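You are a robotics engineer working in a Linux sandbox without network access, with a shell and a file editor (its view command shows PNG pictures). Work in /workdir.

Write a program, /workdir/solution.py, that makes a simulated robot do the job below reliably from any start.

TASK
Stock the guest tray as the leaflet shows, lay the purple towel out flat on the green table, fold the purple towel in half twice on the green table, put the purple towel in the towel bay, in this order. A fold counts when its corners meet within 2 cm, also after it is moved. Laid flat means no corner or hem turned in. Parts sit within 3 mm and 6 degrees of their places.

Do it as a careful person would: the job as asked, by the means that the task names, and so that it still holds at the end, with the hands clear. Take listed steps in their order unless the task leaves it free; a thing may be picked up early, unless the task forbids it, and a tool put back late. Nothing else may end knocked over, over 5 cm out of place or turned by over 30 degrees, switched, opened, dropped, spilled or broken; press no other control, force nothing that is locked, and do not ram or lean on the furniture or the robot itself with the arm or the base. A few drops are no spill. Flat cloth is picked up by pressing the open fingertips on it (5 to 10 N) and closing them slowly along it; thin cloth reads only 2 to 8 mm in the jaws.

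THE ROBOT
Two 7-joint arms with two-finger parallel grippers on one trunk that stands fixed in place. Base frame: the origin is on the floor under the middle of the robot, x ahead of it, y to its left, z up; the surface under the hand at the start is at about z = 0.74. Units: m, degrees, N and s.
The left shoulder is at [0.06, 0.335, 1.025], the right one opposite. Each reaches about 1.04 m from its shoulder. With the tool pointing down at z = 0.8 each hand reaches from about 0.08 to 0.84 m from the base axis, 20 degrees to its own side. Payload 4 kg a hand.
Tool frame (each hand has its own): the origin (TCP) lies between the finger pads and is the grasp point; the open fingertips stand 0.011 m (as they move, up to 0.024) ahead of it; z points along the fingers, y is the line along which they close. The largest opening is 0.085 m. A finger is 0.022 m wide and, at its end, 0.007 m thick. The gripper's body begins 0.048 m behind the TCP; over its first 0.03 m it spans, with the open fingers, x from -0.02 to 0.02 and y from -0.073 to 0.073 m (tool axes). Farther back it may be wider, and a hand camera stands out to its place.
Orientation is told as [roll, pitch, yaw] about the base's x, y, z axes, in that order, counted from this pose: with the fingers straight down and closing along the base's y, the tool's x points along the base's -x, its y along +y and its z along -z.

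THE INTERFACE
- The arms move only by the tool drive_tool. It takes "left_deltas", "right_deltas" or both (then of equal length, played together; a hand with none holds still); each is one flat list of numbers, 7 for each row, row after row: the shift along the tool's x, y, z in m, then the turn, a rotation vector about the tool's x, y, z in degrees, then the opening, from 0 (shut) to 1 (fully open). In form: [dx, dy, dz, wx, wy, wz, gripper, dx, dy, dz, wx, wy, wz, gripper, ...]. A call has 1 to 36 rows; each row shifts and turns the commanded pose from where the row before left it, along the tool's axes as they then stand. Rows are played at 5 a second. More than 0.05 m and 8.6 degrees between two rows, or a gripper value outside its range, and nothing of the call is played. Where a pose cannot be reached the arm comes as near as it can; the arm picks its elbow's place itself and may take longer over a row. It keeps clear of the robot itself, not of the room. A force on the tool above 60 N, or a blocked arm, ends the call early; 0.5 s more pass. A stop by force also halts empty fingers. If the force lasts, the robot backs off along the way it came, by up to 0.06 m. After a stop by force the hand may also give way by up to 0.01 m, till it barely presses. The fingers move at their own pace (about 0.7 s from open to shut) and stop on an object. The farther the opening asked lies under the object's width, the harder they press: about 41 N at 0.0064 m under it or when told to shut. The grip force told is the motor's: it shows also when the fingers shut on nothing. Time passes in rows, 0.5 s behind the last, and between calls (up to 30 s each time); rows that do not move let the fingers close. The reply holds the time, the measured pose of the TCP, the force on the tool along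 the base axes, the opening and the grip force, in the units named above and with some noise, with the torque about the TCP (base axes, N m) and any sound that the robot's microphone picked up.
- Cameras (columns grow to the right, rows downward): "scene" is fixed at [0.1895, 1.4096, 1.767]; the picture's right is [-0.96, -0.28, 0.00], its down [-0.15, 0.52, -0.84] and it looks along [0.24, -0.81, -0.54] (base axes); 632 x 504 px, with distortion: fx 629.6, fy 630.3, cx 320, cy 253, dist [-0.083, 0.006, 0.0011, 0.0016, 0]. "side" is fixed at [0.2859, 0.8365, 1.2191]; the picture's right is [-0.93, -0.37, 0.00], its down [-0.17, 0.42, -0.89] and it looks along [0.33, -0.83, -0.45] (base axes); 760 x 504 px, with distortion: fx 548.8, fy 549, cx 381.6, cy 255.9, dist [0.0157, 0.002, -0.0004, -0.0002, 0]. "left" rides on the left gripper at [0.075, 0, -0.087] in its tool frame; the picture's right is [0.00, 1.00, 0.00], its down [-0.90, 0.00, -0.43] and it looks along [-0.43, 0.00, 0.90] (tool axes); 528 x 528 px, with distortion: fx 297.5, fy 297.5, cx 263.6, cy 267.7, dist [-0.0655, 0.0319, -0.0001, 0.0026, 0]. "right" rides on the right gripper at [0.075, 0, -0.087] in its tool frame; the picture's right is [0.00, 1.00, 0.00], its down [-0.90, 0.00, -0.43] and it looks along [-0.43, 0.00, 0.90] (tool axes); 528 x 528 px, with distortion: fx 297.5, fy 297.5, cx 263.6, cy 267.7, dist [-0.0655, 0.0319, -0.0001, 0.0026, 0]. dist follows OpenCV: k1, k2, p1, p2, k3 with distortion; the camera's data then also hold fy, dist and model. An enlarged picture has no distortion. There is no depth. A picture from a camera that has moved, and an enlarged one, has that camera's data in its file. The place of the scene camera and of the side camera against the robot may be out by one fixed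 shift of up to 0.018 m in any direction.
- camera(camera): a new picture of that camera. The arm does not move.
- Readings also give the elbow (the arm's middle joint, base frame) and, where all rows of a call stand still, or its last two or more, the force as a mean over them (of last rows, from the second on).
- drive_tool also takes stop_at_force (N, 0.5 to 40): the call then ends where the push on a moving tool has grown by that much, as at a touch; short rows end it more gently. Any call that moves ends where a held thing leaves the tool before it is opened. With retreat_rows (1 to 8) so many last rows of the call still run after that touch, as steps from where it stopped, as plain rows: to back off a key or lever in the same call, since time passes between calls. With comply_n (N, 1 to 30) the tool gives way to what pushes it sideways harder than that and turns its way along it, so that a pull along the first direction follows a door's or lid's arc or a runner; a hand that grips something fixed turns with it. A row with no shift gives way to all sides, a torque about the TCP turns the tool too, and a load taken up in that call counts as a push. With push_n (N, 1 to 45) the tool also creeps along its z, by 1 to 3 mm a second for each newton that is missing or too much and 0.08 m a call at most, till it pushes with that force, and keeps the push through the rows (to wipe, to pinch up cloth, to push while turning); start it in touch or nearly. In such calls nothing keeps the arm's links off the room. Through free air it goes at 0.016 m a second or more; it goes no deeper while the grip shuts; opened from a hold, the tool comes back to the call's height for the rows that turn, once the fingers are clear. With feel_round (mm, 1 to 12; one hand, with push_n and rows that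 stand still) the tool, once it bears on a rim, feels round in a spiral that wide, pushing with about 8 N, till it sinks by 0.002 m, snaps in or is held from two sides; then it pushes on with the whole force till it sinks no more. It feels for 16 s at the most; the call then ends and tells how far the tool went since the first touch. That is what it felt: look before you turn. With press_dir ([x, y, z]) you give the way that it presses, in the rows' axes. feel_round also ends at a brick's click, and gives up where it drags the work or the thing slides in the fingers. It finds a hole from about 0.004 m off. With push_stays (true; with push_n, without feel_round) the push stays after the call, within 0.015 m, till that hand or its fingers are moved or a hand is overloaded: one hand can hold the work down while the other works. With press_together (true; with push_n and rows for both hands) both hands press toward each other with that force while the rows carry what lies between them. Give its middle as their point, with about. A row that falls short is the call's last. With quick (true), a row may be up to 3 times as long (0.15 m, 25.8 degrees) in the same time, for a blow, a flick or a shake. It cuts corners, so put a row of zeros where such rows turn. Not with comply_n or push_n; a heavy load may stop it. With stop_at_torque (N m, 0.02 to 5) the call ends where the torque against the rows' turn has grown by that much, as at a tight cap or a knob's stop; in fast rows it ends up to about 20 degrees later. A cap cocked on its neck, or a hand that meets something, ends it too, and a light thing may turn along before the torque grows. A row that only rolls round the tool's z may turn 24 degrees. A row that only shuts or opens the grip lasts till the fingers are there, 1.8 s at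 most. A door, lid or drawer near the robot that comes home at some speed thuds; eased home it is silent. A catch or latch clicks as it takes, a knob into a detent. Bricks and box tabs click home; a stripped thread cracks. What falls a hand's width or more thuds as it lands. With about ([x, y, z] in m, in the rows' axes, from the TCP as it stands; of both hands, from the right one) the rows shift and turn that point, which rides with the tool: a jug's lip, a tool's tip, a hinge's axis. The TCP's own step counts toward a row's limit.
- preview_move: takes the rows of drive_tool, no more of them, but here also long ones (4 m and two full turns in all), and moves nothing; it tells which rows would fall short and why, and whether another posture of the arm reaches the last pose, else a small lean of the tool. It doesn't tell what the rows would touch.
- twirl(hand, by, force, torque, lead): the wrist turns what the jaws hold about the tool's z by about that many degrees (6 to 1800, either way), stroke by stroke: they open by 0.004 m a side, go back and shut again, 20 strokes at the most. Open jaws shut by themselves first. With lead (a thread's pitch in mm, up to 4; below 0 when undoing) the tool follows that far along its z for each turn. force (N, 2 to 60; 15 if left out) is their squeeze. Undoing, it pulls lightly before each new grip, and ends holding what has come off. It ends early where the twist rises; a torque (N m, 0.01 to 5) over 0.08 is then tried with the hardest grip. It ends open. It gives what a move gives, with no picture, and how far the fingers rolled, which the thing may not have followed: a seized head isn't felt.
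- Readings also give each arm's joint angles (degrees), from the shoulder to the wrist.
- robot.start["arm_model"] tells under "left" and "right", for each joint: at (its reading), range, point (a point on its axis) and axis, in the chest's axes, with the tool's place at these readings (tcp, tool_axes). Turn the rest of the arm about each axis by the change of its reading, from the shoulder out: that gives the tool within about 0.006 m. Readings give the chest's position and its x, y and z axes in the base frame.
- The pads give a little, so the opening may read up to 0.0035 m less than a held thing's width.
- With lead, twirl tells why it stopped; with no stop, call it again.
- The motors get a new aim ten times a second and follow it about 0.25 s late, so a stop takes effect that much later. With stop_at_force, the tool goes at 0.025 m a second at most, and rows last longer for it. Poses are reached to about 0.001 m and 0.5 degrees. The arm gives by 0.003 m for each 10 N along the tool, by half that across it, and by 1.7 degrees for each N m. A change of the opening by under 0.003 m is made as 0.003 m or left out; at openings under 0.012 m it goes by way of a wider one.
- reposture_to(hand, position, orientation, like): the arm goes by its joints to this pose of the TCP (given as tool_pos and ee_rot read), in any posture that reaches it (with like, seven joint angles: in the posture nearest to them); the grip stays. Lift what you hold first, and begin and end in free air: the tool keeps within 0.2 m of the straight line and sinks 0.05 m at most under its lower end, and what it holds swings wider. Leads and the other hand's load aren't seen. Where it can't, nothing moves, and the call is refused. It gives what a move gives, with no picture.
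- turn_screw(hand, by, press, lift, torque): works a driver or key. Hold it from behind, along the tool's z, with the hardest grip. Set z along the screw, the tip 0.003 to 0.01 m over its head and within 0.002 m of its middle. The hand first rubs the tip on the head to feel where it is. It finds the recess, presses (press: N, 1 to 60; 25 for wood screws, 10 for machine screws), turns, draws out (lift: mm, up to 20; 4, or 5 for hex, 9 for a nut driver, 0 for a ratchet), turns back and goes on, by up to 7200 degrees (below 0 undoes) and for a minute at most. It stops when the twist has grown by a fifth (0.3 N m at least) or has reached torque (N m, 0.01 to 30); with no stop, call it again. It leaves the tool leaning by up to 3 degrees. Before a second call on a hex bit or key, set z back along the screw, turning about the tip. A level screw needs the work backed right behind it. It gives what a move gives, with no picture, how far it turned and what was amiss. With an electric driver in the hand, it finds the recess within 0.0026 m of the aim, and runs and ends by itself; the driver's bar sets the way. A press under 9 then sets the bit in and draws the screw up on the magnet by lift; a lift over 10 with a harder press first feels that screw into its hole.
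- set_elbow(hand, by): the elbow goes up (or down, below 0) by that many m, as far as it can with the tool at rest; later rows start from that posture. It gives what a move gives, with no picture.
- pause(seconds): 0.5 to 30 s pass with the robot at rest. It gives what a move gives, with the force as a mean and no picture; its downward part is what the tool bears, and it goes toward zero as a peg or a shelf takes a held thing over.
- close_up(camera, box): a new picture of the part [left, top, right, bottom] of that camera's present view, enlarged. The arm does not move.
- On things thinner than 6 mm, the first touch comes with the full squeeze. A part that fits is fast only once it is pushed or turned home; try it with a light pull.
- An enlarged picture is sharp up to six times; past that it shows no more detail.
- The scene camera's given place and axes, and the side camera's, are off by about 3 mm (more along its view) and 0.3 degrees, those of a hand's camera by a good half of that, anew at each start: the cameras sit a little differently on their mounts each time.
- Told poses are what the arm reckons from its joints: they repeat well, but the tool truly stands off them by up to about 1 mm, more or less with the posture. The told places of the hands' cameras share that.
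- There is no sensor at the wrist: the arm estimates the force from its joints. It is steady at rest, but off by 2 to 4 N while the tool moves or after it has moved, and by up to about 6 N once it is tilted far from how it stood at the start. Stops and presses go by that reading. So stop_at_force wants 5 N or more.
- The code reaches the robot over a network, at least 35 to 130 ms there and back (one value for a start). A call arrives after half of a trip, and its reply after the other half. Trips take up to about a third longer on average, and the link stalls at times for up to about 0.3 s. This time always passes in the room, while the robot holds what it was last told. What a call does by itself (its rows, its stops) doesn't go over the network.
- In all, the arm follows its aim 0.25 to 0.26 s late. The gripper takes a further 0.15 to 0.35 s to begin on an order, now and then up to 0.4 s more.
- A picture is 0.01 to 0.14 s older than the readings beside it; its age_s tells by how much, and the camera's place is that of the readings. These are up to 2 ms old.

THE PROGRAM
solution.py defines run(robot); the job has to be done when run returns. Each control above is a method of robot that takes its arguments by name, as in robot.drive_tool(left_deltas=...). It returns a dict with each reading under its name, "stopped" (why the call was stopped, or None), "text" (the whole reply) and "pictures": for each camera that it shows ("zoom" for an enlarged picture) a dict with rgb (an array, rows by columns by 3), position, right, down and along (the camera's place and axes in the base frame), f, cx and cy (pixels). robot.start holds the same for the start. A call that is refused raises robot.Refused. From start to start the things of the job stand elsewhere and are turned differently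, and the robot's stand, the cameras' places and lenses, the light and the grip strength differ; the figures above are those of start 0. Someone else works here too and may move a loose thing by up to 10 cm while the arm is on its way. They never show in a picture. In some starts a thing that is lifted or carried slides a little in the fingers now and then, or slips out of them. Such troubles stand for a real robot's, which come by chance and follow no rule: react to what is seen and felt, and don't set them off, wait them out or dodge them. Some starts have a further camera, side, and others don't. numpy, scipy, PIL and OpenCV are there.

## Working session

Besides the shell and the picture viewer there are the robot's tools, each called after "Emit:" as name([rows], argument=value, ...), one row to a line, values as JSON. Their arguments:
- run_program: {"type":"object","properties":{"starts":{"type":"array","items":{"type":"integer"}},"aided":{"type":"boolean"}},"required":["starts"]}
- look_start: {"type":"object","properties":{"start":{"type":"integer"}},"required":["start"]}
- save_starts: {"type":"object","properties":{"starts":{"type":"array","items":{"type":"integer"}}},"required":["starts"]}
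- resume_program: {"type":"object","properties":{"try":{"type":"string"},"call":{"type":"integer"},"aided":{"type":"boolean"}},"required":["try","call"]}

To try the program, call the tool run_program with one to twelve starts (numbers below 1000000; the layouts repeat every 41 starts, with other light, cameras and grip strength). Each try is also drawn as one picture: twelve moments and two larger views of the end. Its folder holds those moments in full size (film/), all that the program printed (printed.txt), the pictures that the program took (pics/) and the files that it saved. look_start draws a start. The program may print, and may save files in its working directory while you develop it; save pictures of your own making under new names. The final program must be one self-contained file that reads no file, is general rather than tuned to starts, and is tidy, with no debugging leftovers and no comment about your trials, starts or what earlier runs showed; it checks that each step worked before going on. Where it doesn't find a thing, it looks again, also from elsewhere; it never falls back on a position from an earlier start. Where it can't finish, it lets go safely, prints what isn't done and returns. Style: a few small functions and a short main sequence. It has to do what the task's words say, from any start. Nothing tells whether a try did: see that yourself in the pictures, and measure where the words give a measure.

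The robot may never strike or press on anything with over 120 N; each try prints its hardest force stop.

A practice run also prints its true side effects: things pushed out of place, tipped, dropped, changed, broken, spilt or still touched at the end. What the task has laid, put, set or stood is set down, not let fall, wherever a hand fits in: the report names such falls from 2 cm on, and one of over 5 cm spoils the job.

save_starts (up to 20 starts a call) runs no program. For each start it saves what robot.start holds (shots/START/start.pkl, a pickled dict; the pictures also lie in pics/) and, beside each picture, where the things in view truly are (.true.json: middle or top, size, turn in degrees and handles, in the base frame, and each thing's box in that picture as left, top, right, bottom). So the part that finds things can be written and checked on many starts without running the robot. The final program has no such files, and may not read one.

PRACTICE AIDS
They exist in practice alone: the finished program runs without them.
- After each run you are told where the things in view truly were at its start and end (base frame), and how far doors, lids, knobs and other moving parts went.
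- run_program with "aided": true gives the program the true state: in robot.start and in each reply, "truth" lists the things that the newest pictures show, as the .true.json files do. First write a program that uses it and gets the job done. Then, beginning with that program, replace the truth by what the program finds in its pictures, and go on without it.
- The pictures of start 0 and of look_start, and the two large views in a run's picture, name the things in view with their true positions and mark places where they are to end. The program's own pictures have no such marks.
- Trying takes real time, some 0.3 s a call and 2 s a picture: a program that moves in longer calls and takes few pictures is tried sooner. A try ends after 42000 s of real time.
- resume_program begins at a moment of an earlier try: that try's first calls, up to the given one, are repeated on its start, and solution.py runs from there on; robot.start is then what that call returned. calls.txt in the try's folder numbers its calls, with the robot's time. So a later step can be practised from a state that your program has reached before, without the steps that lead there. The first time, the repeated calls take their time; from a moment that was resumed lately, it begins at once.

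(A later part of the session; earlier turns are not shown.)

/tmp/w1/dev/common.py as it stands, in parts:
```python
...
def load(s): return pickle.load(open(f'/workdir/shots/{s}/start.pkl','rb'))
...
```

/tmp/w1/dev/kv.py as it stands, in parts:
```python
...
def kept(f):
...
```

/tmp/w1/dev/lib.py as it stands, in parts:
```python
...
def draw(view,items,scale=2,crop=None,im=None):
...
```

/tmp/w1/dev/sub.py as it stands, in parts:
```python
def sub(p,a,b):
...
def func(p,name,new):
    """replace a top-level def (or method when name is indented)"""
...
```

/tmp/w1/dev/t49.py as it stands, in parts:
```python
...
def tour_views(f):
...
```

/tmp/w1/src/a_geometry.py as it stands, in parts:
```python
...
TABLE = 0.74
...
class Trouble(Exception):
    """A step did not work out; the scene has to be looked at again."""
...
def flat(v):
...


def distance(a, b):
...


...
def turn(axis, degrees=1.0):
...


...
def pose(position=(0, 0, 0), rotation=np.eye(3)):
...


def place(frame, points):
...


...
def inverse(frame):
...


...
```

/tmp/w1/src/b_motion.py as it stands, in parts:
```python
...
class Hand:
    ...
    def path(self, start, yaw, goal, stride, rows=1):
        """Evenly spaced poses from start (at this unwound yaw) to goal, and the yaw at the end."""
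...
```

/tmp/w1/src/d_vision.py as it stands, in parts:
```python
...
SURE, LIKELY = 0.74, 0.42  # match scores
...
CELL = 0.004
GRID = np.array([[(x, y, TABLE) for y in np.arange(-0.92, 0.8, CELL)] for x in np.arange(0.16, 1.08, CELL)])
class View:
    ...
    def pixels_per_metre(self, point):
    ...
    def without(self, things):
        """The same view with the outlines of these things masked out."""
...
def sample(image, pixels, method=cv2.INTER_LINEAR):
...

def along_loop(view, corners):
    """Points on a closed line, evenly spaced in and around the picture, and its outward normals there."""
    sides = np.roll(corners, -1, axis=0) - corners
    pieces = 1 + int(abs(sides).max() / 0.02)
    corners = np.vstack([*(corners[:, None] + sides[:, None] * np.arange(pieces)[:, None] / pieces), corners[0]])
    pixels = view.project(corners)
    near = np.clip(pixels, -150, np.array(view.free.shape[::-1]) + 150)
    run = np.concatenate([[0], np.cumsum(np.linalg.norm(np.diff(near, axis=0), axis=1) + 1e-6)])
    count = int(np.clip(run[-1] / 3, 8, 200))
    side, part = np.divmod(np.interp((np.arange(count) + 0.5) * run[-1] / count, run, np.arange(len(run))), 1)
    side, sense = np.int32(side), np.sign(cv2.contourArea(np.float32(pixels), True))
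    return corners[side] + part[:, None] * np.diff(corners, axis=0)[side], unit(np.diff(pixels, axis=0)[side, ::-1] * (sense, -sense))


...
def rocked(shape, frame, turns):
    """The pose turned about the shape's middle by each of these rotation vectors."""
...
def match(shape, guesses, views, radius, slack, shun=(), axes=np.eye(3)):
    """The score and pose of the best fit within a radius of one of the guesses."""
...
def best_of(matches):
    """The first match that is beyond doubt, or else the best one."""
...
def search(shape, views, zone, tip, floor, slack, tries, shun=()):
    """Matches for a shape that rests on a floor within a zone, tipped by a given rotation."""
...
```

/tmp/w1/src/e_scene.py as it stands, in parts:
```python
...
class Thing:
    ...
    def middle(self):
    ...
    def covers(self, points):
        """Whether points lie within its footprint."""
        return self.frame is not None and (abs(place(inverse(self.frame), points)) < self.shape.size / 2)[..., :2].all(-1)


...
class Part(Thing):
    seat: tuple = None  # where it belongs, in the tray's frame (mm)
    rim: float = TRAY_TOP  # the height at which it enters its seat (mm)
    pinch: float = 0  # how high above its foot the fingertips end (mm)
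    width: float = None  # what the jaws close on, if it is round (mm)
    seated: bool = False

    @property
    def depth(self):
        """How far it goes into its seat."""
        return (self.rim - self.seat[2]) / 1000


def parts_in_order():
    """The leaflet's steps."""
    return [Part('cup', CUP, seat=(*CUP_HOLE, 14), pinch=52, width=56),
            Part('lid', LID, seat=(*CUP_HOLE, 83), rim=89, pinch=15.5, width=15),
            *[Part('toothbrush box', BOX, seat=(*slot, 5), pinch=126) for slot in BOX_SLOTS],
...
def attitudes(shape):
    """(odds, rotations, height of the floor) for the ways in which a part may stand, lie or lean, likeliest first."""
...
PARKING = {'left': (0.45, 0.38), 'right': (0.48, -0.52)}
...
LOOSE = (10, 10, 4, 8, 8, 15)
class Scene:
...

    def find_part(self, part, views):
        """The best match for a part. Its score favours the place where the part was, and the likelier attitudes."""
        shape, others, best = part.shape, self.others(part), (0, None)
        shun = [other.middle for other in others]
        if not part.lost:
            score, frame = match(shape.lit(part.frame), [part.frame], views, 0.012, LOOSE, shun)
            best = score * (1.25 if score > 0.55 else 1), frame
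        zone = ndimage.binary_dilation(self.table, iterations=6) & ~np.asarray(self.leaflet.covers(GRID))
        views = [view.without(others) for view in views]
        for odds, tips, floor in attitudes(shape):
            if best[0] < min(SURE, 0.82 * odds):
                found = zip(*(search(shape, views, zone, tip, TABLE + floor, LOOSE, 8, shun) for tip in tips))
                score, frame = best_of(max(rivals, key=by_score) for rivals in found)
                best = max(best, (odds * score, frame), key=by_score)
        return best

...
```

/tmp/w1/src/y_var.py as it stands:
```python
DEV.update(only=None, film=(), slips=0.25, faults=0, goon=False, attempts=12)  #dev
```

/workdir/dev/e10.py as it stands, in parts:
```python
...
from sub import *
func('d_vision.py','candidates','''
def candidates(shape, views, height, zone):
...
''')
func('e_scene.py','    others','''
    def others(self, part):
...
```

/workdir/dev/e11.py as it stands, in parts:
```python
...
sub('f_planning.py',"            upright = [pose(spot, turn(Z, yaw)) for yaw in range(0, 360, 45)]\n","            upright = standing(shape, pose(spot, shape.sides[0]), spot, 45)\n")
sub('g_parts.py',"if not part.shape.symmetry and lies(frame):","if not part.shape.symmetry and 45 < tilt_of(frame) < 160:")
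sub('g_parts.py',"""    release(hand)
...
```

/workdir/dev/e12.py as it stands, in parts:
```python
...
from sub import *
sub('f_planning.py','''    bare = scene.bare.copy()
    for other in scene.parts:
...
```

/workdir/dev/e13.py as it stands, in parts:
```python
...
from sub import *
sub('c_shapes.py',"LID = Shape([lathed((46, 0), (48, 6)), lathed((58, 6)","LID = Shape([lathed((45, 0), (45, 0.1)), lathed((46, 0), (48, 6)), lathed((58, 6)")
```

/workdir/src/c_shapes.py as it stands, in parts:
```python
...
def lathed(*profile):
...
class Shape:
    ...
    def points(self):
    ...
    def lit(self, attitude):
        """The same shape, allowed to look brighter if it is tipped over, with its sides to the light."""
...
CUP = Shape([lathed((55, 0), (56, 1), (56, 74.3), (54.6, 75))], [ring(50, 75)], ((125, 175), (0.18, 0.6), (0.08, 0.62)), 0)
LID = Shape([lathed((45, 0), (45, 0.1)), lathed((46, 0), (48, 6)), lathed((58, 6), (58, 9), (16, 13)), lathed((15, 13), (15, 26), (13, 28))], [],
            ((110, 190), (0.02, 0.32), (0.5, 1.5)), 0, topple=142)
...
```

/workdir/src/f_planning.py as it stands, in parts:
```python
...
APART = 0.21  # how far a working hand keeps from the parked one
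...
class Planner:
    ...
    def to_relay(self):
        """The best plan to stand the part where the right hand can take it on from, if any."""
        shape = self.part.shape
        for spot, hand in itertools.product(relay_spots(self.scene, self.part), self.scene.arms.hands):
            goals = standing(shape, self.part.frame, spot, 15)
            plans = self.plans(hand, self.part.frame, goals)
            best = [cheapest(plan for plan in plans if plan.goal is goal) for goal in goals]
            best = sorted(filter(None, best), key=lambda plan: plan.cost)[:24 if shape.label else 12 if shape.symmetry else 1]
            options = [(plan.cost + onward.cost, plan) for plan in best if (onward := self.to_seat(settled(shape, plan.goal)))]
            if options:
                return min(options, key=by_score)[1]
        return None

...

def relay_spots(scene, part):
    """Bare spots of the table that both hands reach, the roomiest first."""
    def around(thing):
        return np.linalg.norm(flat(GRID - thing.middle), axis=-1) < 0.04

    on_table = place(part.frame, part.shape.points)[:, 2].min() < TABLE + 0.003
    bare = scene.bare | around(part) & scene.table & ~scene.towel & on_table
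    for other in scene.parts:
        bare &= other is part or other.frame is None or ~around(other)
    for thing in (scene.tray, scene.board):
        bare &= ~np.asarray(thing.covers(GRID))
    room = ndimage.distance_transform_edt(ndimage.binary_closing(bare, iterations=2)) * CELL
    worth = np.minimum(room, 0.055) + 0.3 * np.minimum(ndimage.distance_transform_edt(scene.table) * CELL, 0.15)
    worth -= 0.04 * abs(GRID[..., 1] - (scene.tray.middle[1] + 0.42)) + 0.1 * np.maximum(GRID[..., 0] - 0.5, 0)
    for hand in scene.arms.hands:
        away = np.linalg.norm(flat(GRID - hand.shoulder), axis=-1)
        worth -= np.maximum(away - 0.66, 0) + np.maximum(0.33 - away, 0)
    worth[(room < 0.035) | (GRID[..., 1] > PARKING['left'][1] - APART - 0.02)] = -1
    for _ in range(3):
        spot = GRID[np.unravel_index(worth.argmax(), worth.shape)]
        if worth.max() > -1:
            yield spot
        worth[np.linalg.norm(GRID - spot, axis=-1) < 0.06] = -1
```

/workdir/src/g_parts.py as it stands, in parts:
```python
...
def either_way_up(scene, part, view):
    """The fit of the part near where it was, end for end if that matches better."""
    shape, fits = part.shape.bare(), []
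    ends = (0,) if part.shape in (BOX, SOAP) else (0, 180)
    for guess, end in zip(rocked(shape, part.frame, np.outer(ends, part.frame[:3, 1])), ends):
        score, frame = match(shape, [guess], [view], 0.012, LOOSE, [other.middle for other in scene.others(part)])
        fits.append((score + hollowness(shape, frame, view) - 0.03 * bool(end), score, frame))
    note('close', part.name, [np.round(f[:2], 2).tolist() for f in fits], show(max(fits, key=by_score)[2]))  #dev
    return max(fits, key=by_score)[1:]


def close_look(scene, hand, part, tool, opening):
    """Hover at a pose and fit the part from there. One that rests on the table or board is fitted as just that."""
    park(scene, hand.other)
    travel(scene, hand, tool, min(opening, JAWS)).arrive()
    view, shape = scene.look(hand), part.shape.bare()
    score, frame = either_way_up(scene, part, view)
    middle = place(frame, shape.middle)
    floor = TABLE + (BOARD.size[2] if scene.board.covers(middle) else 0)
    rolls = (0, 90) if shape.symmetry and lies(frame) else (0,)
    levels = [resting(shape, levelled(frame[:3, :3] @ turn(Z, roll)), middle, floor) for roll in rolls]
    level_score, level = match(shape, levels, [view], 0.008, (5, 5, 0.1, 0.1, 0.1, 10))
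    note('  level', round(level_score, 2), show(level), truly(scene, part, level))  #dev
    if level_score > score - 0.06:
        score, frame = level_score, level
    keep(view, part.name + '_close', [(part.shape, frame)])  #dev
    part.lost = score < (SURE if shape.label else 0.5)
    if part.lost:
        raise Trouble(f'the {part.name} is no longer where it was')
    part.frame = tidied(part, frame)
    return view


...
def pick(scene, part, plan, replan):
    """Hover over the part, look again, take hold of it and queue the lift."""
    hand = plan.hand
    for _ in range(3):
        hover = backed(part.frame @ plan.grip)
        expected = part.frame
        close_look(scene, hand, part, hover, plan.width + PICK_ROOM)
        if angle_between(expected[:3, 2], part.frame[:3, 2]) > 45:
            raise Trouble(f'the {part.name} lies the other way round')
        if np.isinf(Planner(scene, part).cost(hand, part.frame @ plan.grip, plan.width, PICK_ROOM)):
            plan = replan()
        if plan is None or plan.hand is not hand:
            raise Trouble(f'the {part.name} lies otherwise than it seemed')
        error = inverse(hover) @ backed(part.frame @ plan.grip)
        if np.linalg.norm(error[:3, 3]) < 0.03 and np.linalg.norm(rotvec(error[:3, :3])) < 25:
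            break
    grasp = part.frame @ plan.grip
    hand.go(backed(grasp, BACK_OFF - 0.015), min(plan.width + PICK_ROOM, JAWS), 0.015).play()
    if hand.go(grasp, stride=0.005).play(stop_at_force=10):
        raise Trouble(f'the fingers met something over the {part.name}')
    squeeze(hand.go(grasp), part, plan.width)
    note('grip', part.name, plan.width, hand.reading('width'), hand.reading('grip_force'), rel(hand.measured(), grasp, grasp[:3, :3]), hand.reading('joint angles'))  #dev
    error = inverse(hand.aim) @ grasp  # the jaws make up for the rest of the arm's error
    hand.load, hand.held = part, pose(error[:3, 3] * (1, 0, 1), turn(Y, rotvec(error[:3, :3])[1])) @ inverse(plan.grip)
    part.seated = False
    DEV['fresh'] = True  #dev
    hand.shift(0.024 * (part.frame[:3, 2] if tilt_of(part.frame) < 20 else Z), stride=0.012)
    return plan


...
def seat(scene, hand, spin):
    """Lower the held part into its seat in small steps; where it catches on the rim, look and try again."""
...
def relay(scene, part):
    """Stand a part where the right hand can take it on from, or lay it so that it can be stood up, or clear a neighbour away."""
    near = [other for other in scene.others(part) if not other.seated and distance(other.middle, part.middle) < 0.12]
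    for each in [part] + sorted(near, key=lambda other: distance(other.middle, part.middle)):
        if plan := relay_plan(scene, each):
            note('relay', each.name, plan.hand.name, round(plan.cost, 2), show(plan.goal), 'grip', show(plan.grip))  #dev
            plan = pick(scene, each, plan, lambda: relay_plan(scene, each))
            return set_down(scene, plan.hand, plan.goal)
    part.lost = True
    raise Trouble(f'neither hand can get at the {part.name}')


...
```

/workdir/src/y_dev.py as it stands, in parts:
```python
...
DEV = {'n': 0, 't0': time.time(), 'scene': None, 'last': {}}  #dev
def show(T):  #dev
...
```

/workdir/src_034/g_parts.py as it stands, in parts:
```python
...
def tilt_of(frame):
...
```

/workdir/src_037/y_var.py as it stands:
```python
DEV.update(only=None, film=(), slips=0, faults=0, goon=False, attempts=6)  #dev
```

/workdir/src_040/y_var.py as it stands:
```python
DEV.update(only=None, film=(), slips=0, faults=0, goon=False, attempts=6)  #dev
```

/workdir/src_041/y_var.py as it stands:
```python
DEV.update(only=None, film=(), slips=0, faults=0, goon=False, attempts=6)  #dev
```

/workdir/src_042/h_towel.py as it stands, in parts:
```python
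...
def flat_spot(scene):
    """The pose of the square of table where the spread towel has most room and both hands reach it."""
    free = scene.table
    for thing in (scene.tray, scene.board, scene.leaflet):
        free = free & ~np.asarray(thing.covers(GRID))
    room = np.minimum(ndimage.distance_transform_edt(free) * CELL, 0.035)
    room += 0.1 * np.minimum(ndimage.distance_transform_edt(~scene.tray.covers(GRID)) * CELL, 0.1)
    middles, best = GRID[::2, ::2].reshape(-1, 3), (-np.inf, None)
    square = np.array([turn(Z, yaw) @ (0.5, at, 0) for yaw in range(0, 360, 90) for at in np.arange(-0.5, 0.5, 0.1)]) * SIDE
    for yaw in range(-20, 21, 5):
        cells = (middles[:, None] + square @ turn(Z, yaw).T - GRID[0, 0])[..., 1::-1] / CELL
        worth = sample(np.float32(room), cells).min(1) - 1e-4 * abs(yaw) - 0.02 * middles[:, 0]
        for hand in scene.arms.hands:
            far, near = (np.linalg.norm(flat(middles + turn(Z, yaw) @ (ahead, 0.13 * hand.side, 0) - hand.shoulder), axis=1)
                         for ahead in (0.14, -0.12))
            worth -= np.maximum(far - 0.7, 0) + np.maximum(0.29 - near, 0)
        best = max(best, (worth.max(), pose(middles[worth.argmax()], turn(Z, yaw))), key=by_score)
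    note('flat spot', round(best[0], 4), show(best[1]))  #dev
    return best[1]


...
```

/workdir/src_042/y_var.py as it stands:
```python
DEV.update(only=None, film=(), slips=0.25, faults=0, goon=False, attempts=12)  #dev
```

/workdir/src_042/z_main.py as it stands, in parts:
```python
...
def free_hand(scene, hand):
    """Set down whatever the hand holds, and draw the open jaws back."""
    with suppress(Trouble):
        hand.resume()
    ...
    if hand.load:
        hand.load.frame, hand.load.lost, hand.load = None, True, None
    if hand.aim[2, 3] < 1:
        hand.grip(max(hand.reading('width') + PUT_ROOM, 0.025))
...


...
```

View /workdir/view/a.png

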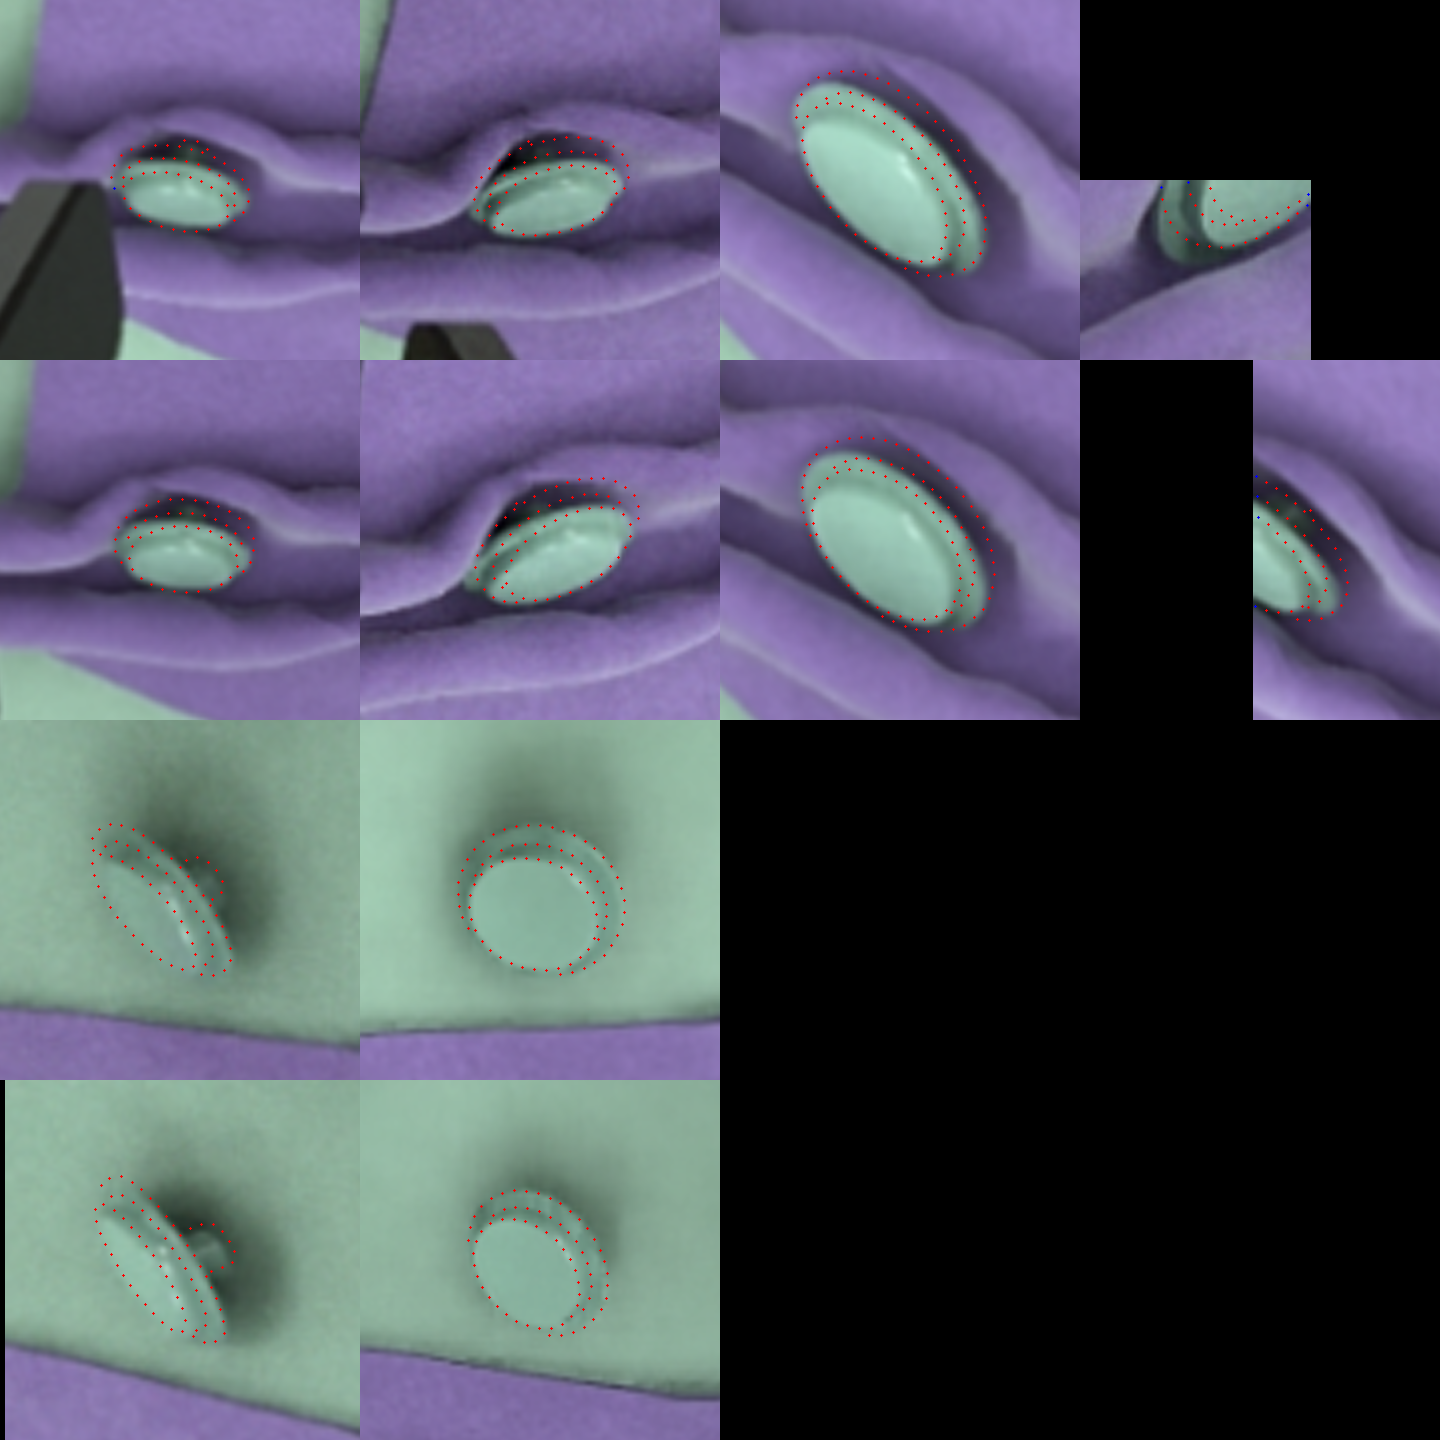

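```bash
cd /workdir && python3 - <<'EOF'
import sys; sys.path.insert(0,'dev')
from sub import *
sub('c_shapes.py',"lathed((45, 0), (45, 0.1)), ","")
EOF
cat dev/kv.py; cat > dev/t55.py <<'EOF'
import sys; sys.path.insert(0,'dev')
from kv import *
ims=[[],[]]
for f in sys.argv[1:]:
    r=kept(f); v=r[0] if isinstance(r,tuple) else r
    d=pickle.load(open(f,'rb')); F=d['items'][0][1]; c=place(F,LID.middle); h=v.pixels_per_metre(c)*0.04
    for k,it in enumerate(([],[(LID,F)])): ims[k].append(cv2.resize(draw(v,it,4,(c,h)),(450,450)))
cv2.imwrite('view/a.png',np.vstack([np.hstack(i) for i in ims])[...,::-1])
EOF
python3 dev/t55.py runs/043_start5/v206_lid_close.pkl runs/043_start38/v078_lid_close.pkl runs/043_start38/v096_lid_close.pkl
```

```text
# contact sheet of kept views: python3 dev/kv.py out.png scale file...
import sys; exec(open('/workdir/dev/lib.py').read())
def kept(f):
    d=pickle.load(open(f,'rb')); v=View.__new__(View)
    v.rgb=np.float32(d['rgb'])/200; v.position=d['position']; v.matrix=d['matrix']; h,w=v.rgb.shape[:2]
    v.free=np.unpackbits(d['free'])[:h*w].reshape(h,w)
    return v,[(globals()[n],T) for n,T in d['items']],d
if __name__=='__main__':
    out=sys.argv[1]; sc=float(sys.argv[2]); ims=[]
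    for f in sys.argv[3:]:
        v,items,d=kept(f); im=draw(v,items,sc); cv2.putText(im,f.split('/',1)[1][:40],(4,14),0,0.45,(255,255,0),1); ims.append(im)
    n=min(len(ims),int(1700//ims[0].shape[1]))
    while len(ims)%n: ims.append(ims[0]*0)
    cv2.imwrite(out,np.vstack([np.hstack(ims[i:i+n]) for i in range(0,len(ims),n)])[...,::-1])
```

View /workdir/view/a.png

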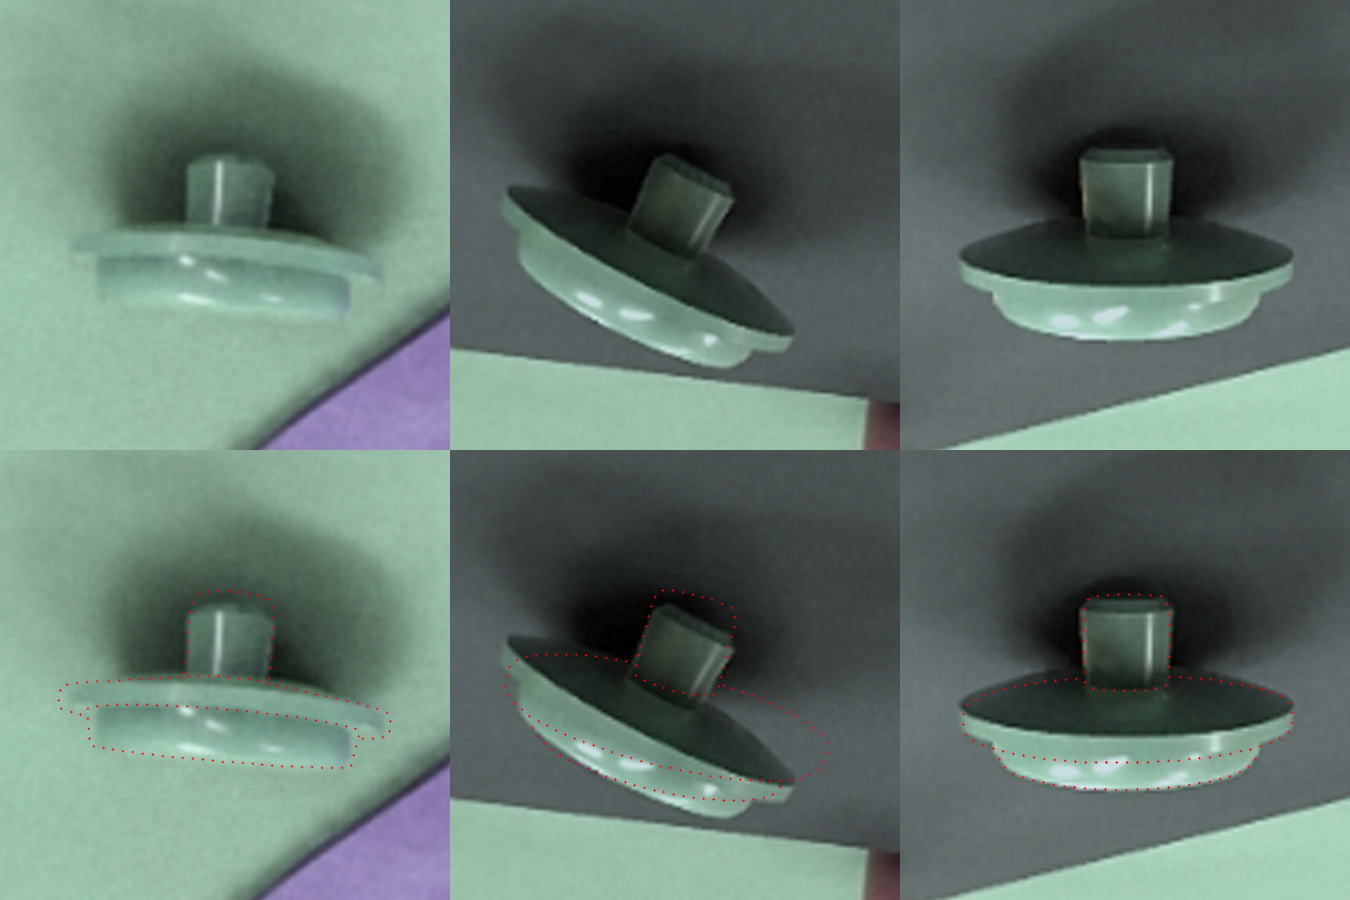

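```bash
cd /workdir && cat > dev/e14.py <<'EOF'
import sys; sys.path.insert(0,'dev')
from sub import *
func('e_scene.py','    find_part','''
    def whereabouts(self, part):
        """For each cell of the table, how readily the part is believed to be there (0 to 1)."""
        odds = ndimage.binary_dilation(self.table, iterations=3) & ~self.leaflet.covers(GRID)
        odds = odds & (np.minimum(*(away_from(hand.shoulder) for hand in self.arms.hands)) < 0.88)
        if part.fell_at is not None:
            odds = odds * (0.75 + 0.25 / (1 + (away_from(part.fell_at) / 0.22) ** 4))
        for spot in part.missed_at:
            odds = odds * np.where(away_from(spot) < 0.03, 0.88, 1)
        return np.float32(odds)

    def find_part(self, part, views):
        """The best match for a part. Its score favours the place where the part was, and the likelier attitudes."""
        shape, others, zone = part.shape, self.others(part), self.whereabouts(part)
        shun = [other.middle for other in others]

        def weighed(score, frame):
            return frame is not None and score * on_grid(zone, place(frame, shape.middle)[None])[0], frame

        best = 0, None
        if not part.lost:
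            score, frame = match(shape.lit(part.frame), [part.frame], views, 0.012, LOOSE, shun)
            best = score * (1.25 if score > 0.55 else 1), frame
        if shape is LID and part.fell_at is not None:
            score, frame = match(shape, [self.seat(part) @ pose(Z * rise) for rise in (0, 0.005)], views, 0.015, LOOSE)
            best = max(best, weighed(0.9 * score * (score > 0.62), frame), key=by_score)
        views = [view.without(others) for view in views]
        for odds, tips, floor in attitudes(shape):
            if best[0] < min(SURE, 0.82 * odds):
                found = zip(*(search(shape, views, zone ** 4, tip, TABLE + floor, LOOSE, 8, shun) for tip in tips))
                score, frame = best_of(max((weighed(*each) for each in rivals), key=by_score) for rivals in found)
                best = max(best, (odds * score, frame), key=by_score)
        return best
''')
sub('e_scene.py','''    seated: bool = False
''','''    seated: bool = False
    fell_at: np.ndarray = None  # where it slipped out of the fingers
    missed_at: tuple = ()  # where it seemed to be, but was not to be had
''')
sub('e_scene.py','''        return self.frame is not None and (abs(place(inverse(self.frame), points)) < self.shape.size / 2)[..., :2].all(-1)
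''','''        if self.frame is None:
            return np.zeros(points.shape[:-1], bool)
        return (abs(place(inverse(self.frame), points)) < self.shape.size / 2)[..., :2].all(-1)
''')
sub('e_scene.py','''        return (self.rim - self.seat[2]) / 1000
''','''        return (self.rim - self.seat[2]) / 1000

    def missed(self, why):
        """Note that it is not to be had where it seemed to be."""
        self.lost, self.missed_at = True, (*self.missed_at, self.middle)
        return Trouble(why)
''')
sub('d_vision.py','''def along_loop(''','''def on_grid(image, points):
    """The values of a map of the table under these points."""
    return sample(np.float32(image), (points - GRID[0, 0])[..., 1::-1] / CELL)


def away_from(point):
    """How far each cell of the table is from the vertical through a point."""
    return np.linalg.norm(flat(GRID - point), axis=-1)


def along_loop(''')
sub('h_towel.py','''        cells = (middles[:, None] + square @ turn(Z, yaw).T - GRID[0, 0])[..., 1::-1] / CELL
        worth = sample(np.float32(room), cells).min(1) - ''','''        worth = on_grid(room, middles[:, None] + square @ turn(Z, yaw).T).min(1) - ''')
sub('h_towel.py',"~np.asarray(thing.covers(GRID))","~thing.covers(GRID)")
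func('f_planning.py','relay_spots','''
def relay_spots(scene, part):
    """Bare spots of the table that both hands reach, the roomiest first."""
    on_table = place(part.frame, part.shape.points)[:, 2].min() < TABLE + 0.003
    bare = scene.bare | (away_from(part.middle) < 0.04) & scene.table & ~scene.towel & on_table
    bare &= ~scene.tray.covers(GRID) & ~scene.board.covers(GRID)
    for other in scene.parts:
        if other is not part and other.frame is not None:
            bare &= away_from(other.middle) > 0.04
    room = ndimage.distance_transform_edt(ndimage.binary_closing(bare, iterations=2)) * CELL
    worth = np.minimum(room, 0.055) + 0.3 * np.minimum(ndimage.distance_transform_edt(scene.table) * CELL, 0.15)
    worth -= 0.04 * abs(GRID[..., 1] - (scene.tray.middle[1] + 0.42)) + 0.1 * np.maximum(GRID[..., 0] - 0.5, 0)
    for hand in scene.arms.hands:
        worth -= np.maximum(away_from(hand.shoulder) - 0.66, 0) + np.maximum(0.33 - away_from(hand.shoulder), 0)
    worth[(room < 0.035) | (GRID[..., 1] > PARKING['left'][1] - APART - 0.02)] = -1
    for _ in range(3):
        spot = GRID[np.unravel_index(worth.argmax(), worth.shape)]
        if worth.max() > -1:
            yield spot
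        worth[away_from(spot) < 0.06] = -1
''')
sub('g_parts.py','''    part.lost = score < (SURE if shape.label else 0.5)
    if part.lost:
        raise Trouble(f'the {part.name} is no longer where it was')
''','''    if score < (SURE if shape.label else 0.5):
        raise part.missed(f'the {part.name} is no longer where it was')
''')
sub('g_parts.py','''    part.lost = True
    raise Trouble(f'neither hand can get at the {part.name}')''','''    raise part.missed(f'neither hand can get at the {part.name}')''')
sub('g_parts.py','''    part.seated = False
    DEV''','''    part.seated, part.fell_at, part.missed_at = False, None, ()
    DEV''')
sub('g_parts.py','''        score, frame = match(shape, [guess], [view], 0.012, LOOSE, [other.middle for other in scene.others(part)])
''','''        yawed = rocked(shape, guess, np.outer((0, -12, 12, -24, 24) if tilt_of(part.frame) > 45 else (0,), Z))
        score, frame = match(shape, yawed, [view], 0.012, LOOSE, [other.middle for other in scene.others(part)])
''')
sub('z_main.py','''        hand.load.frame, hand.load.lost, hand.load = None, True, None
''','''        hand.load.frame, hand.load.lost, hand.load.fell_at = None, True, hand.aim[:3, 3]
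        hand.load = None
''')
EOF
python3 dev/e14.py; cat > dev/t56.py <<'EOF'
# find a fallen part offline, with the drop place from the log
import sys,re; sys.path.insert(0,'dev')
from t49 import *
for f in sys.argv[3:]:
    sc,views,T=tour_views(f); p=[p for p in sc.parts if sys.argv[1] in p.name and not p.seated][0]; p.lost=True; n=int(f[-7:-4])
    for l in open(os.path.dirname(f)+'/log.txt'):
        if 'INJECT' in l and int(l[1:].split()[0])<n: p.fell_at=np.array(re.findall(r'\[([-\d. ]+)\] yaw',l)[0].split(),float)/1000
    t0=time.time(); s,F=sc.find_part(p,views); m=place(F,p.shape.middle)
    t=min((t for t in T if sys.argv[2] in t['name']),key=lambda t:distance(m,t['centre']))
    print(f,round(s,2),show(F),'err',np.round((m-t['centre'])*1000),t['tilt'],round(time.time()-t0),flush=True)
EOF
(python3 dev/t56.py lid lid runs/043_start24/s075.pkl runs/043_start24/s093.pkl runs/043_start8/s097.pkl runs/043_start8/s109.pkl runs/043_start4/s122.pkl runs/043_start5/s130.pkl > /tmp/o1 &  python3 dev/t56.py lid lid runs/043_start5/s151.pkl runs/043_start5/s163.pkl runs/043_start5/s187.pkl runs/043_start5/s096.pkl; wait; cat /tmp/o1)
```

```text
runs/043_start5/s151.pkl 0.47 [ 426.16 -104.2   769.48] yaw -52.01 tilt 138.11 err [-2.  1.  4.] 142 81
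runs/043_start5/s163.pkl 0.48 [ 425.71 -104.93  769.27] yaw -59.04 tilt 136.33 err [-3.  1.  4.] 142 76
runs/043_start5/s187.pkl 0.46 [421.71 -92.88 747.05] yaw 1.92 tilt 11.08 err [-1.  4.  6.] 142 66
runs/043_start5/s096.pkl 0.72 [447.75 -64.62 744.76] yaw 1.73 tilt 5.56 err [-2. -0.  5.] 0 10
runs/043_start24/s075.pkl 0.66 [618.49 -41.45 770.53] yaw 8.72 tilt 149.88 err [-3.  2.  0.] 144 18
runs/043_start24/s093.pkl 0.68 [616.53 -40.6  770.93] yaw -10.72 tilt 156.42 err [-4.  2.  0.] 144 14
runs/043_start8/s097.pkl 0.63 [ 703.02 -339.55  827.6 ] yaw -65.33 tilt 17.63 err [ 1.  1. -0.] 14 17
runs/043_start8/s109.pkl 0.61 [ 702.66 -340.26  828.53] yaw -60.02 tilt 17.84 err [1. 0. 1.] 14 36
runs/043_start4/s122.pkl 0.43 [ 759.54 -192.61  769.29] yaw -2.94 tilt 137.12 err [63.  8.  4.] 142 79
runs/043_start5/s130.pkl 0.81 [ 508.12 -179.56  747.54] yaw 0.19 tilt 4.04 err [-2.  0.  3.] 1 1
```

```bash
cd /workdir && cat src/y_var.py && cat build.sh && wc -l src/*.py
```

```text
DEV.update(only=('cup','lid'), film=(), slips=0, flip=True, faults=0, goon=False, attempts=9)  #dev
#!/bin/bash
# dev build: all sources; "./build.sh final" strips the dev lines and files
cd /workdir
if [ "$1" = final ]; then cat $(ls src/*.py | grep -v '/y_') | grep -v '#dev$' > solution.py; else cat src/*.py > solution.py; fi
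python3 -c "import solution" && wc -l solution.py
   108 src/a_geometry.py
   158 src/b_motion.py
   112 src/c_shapes.py
   318 src/d_vision.py
   228 src/e_scene.py
   259 src/f_planning.py
   325 src/g_parts.py
   384 src/h_towel.py
    66 src/y_dev.py
     1 src/y_var.py
    66 src/z_main.py
  2025 total
```

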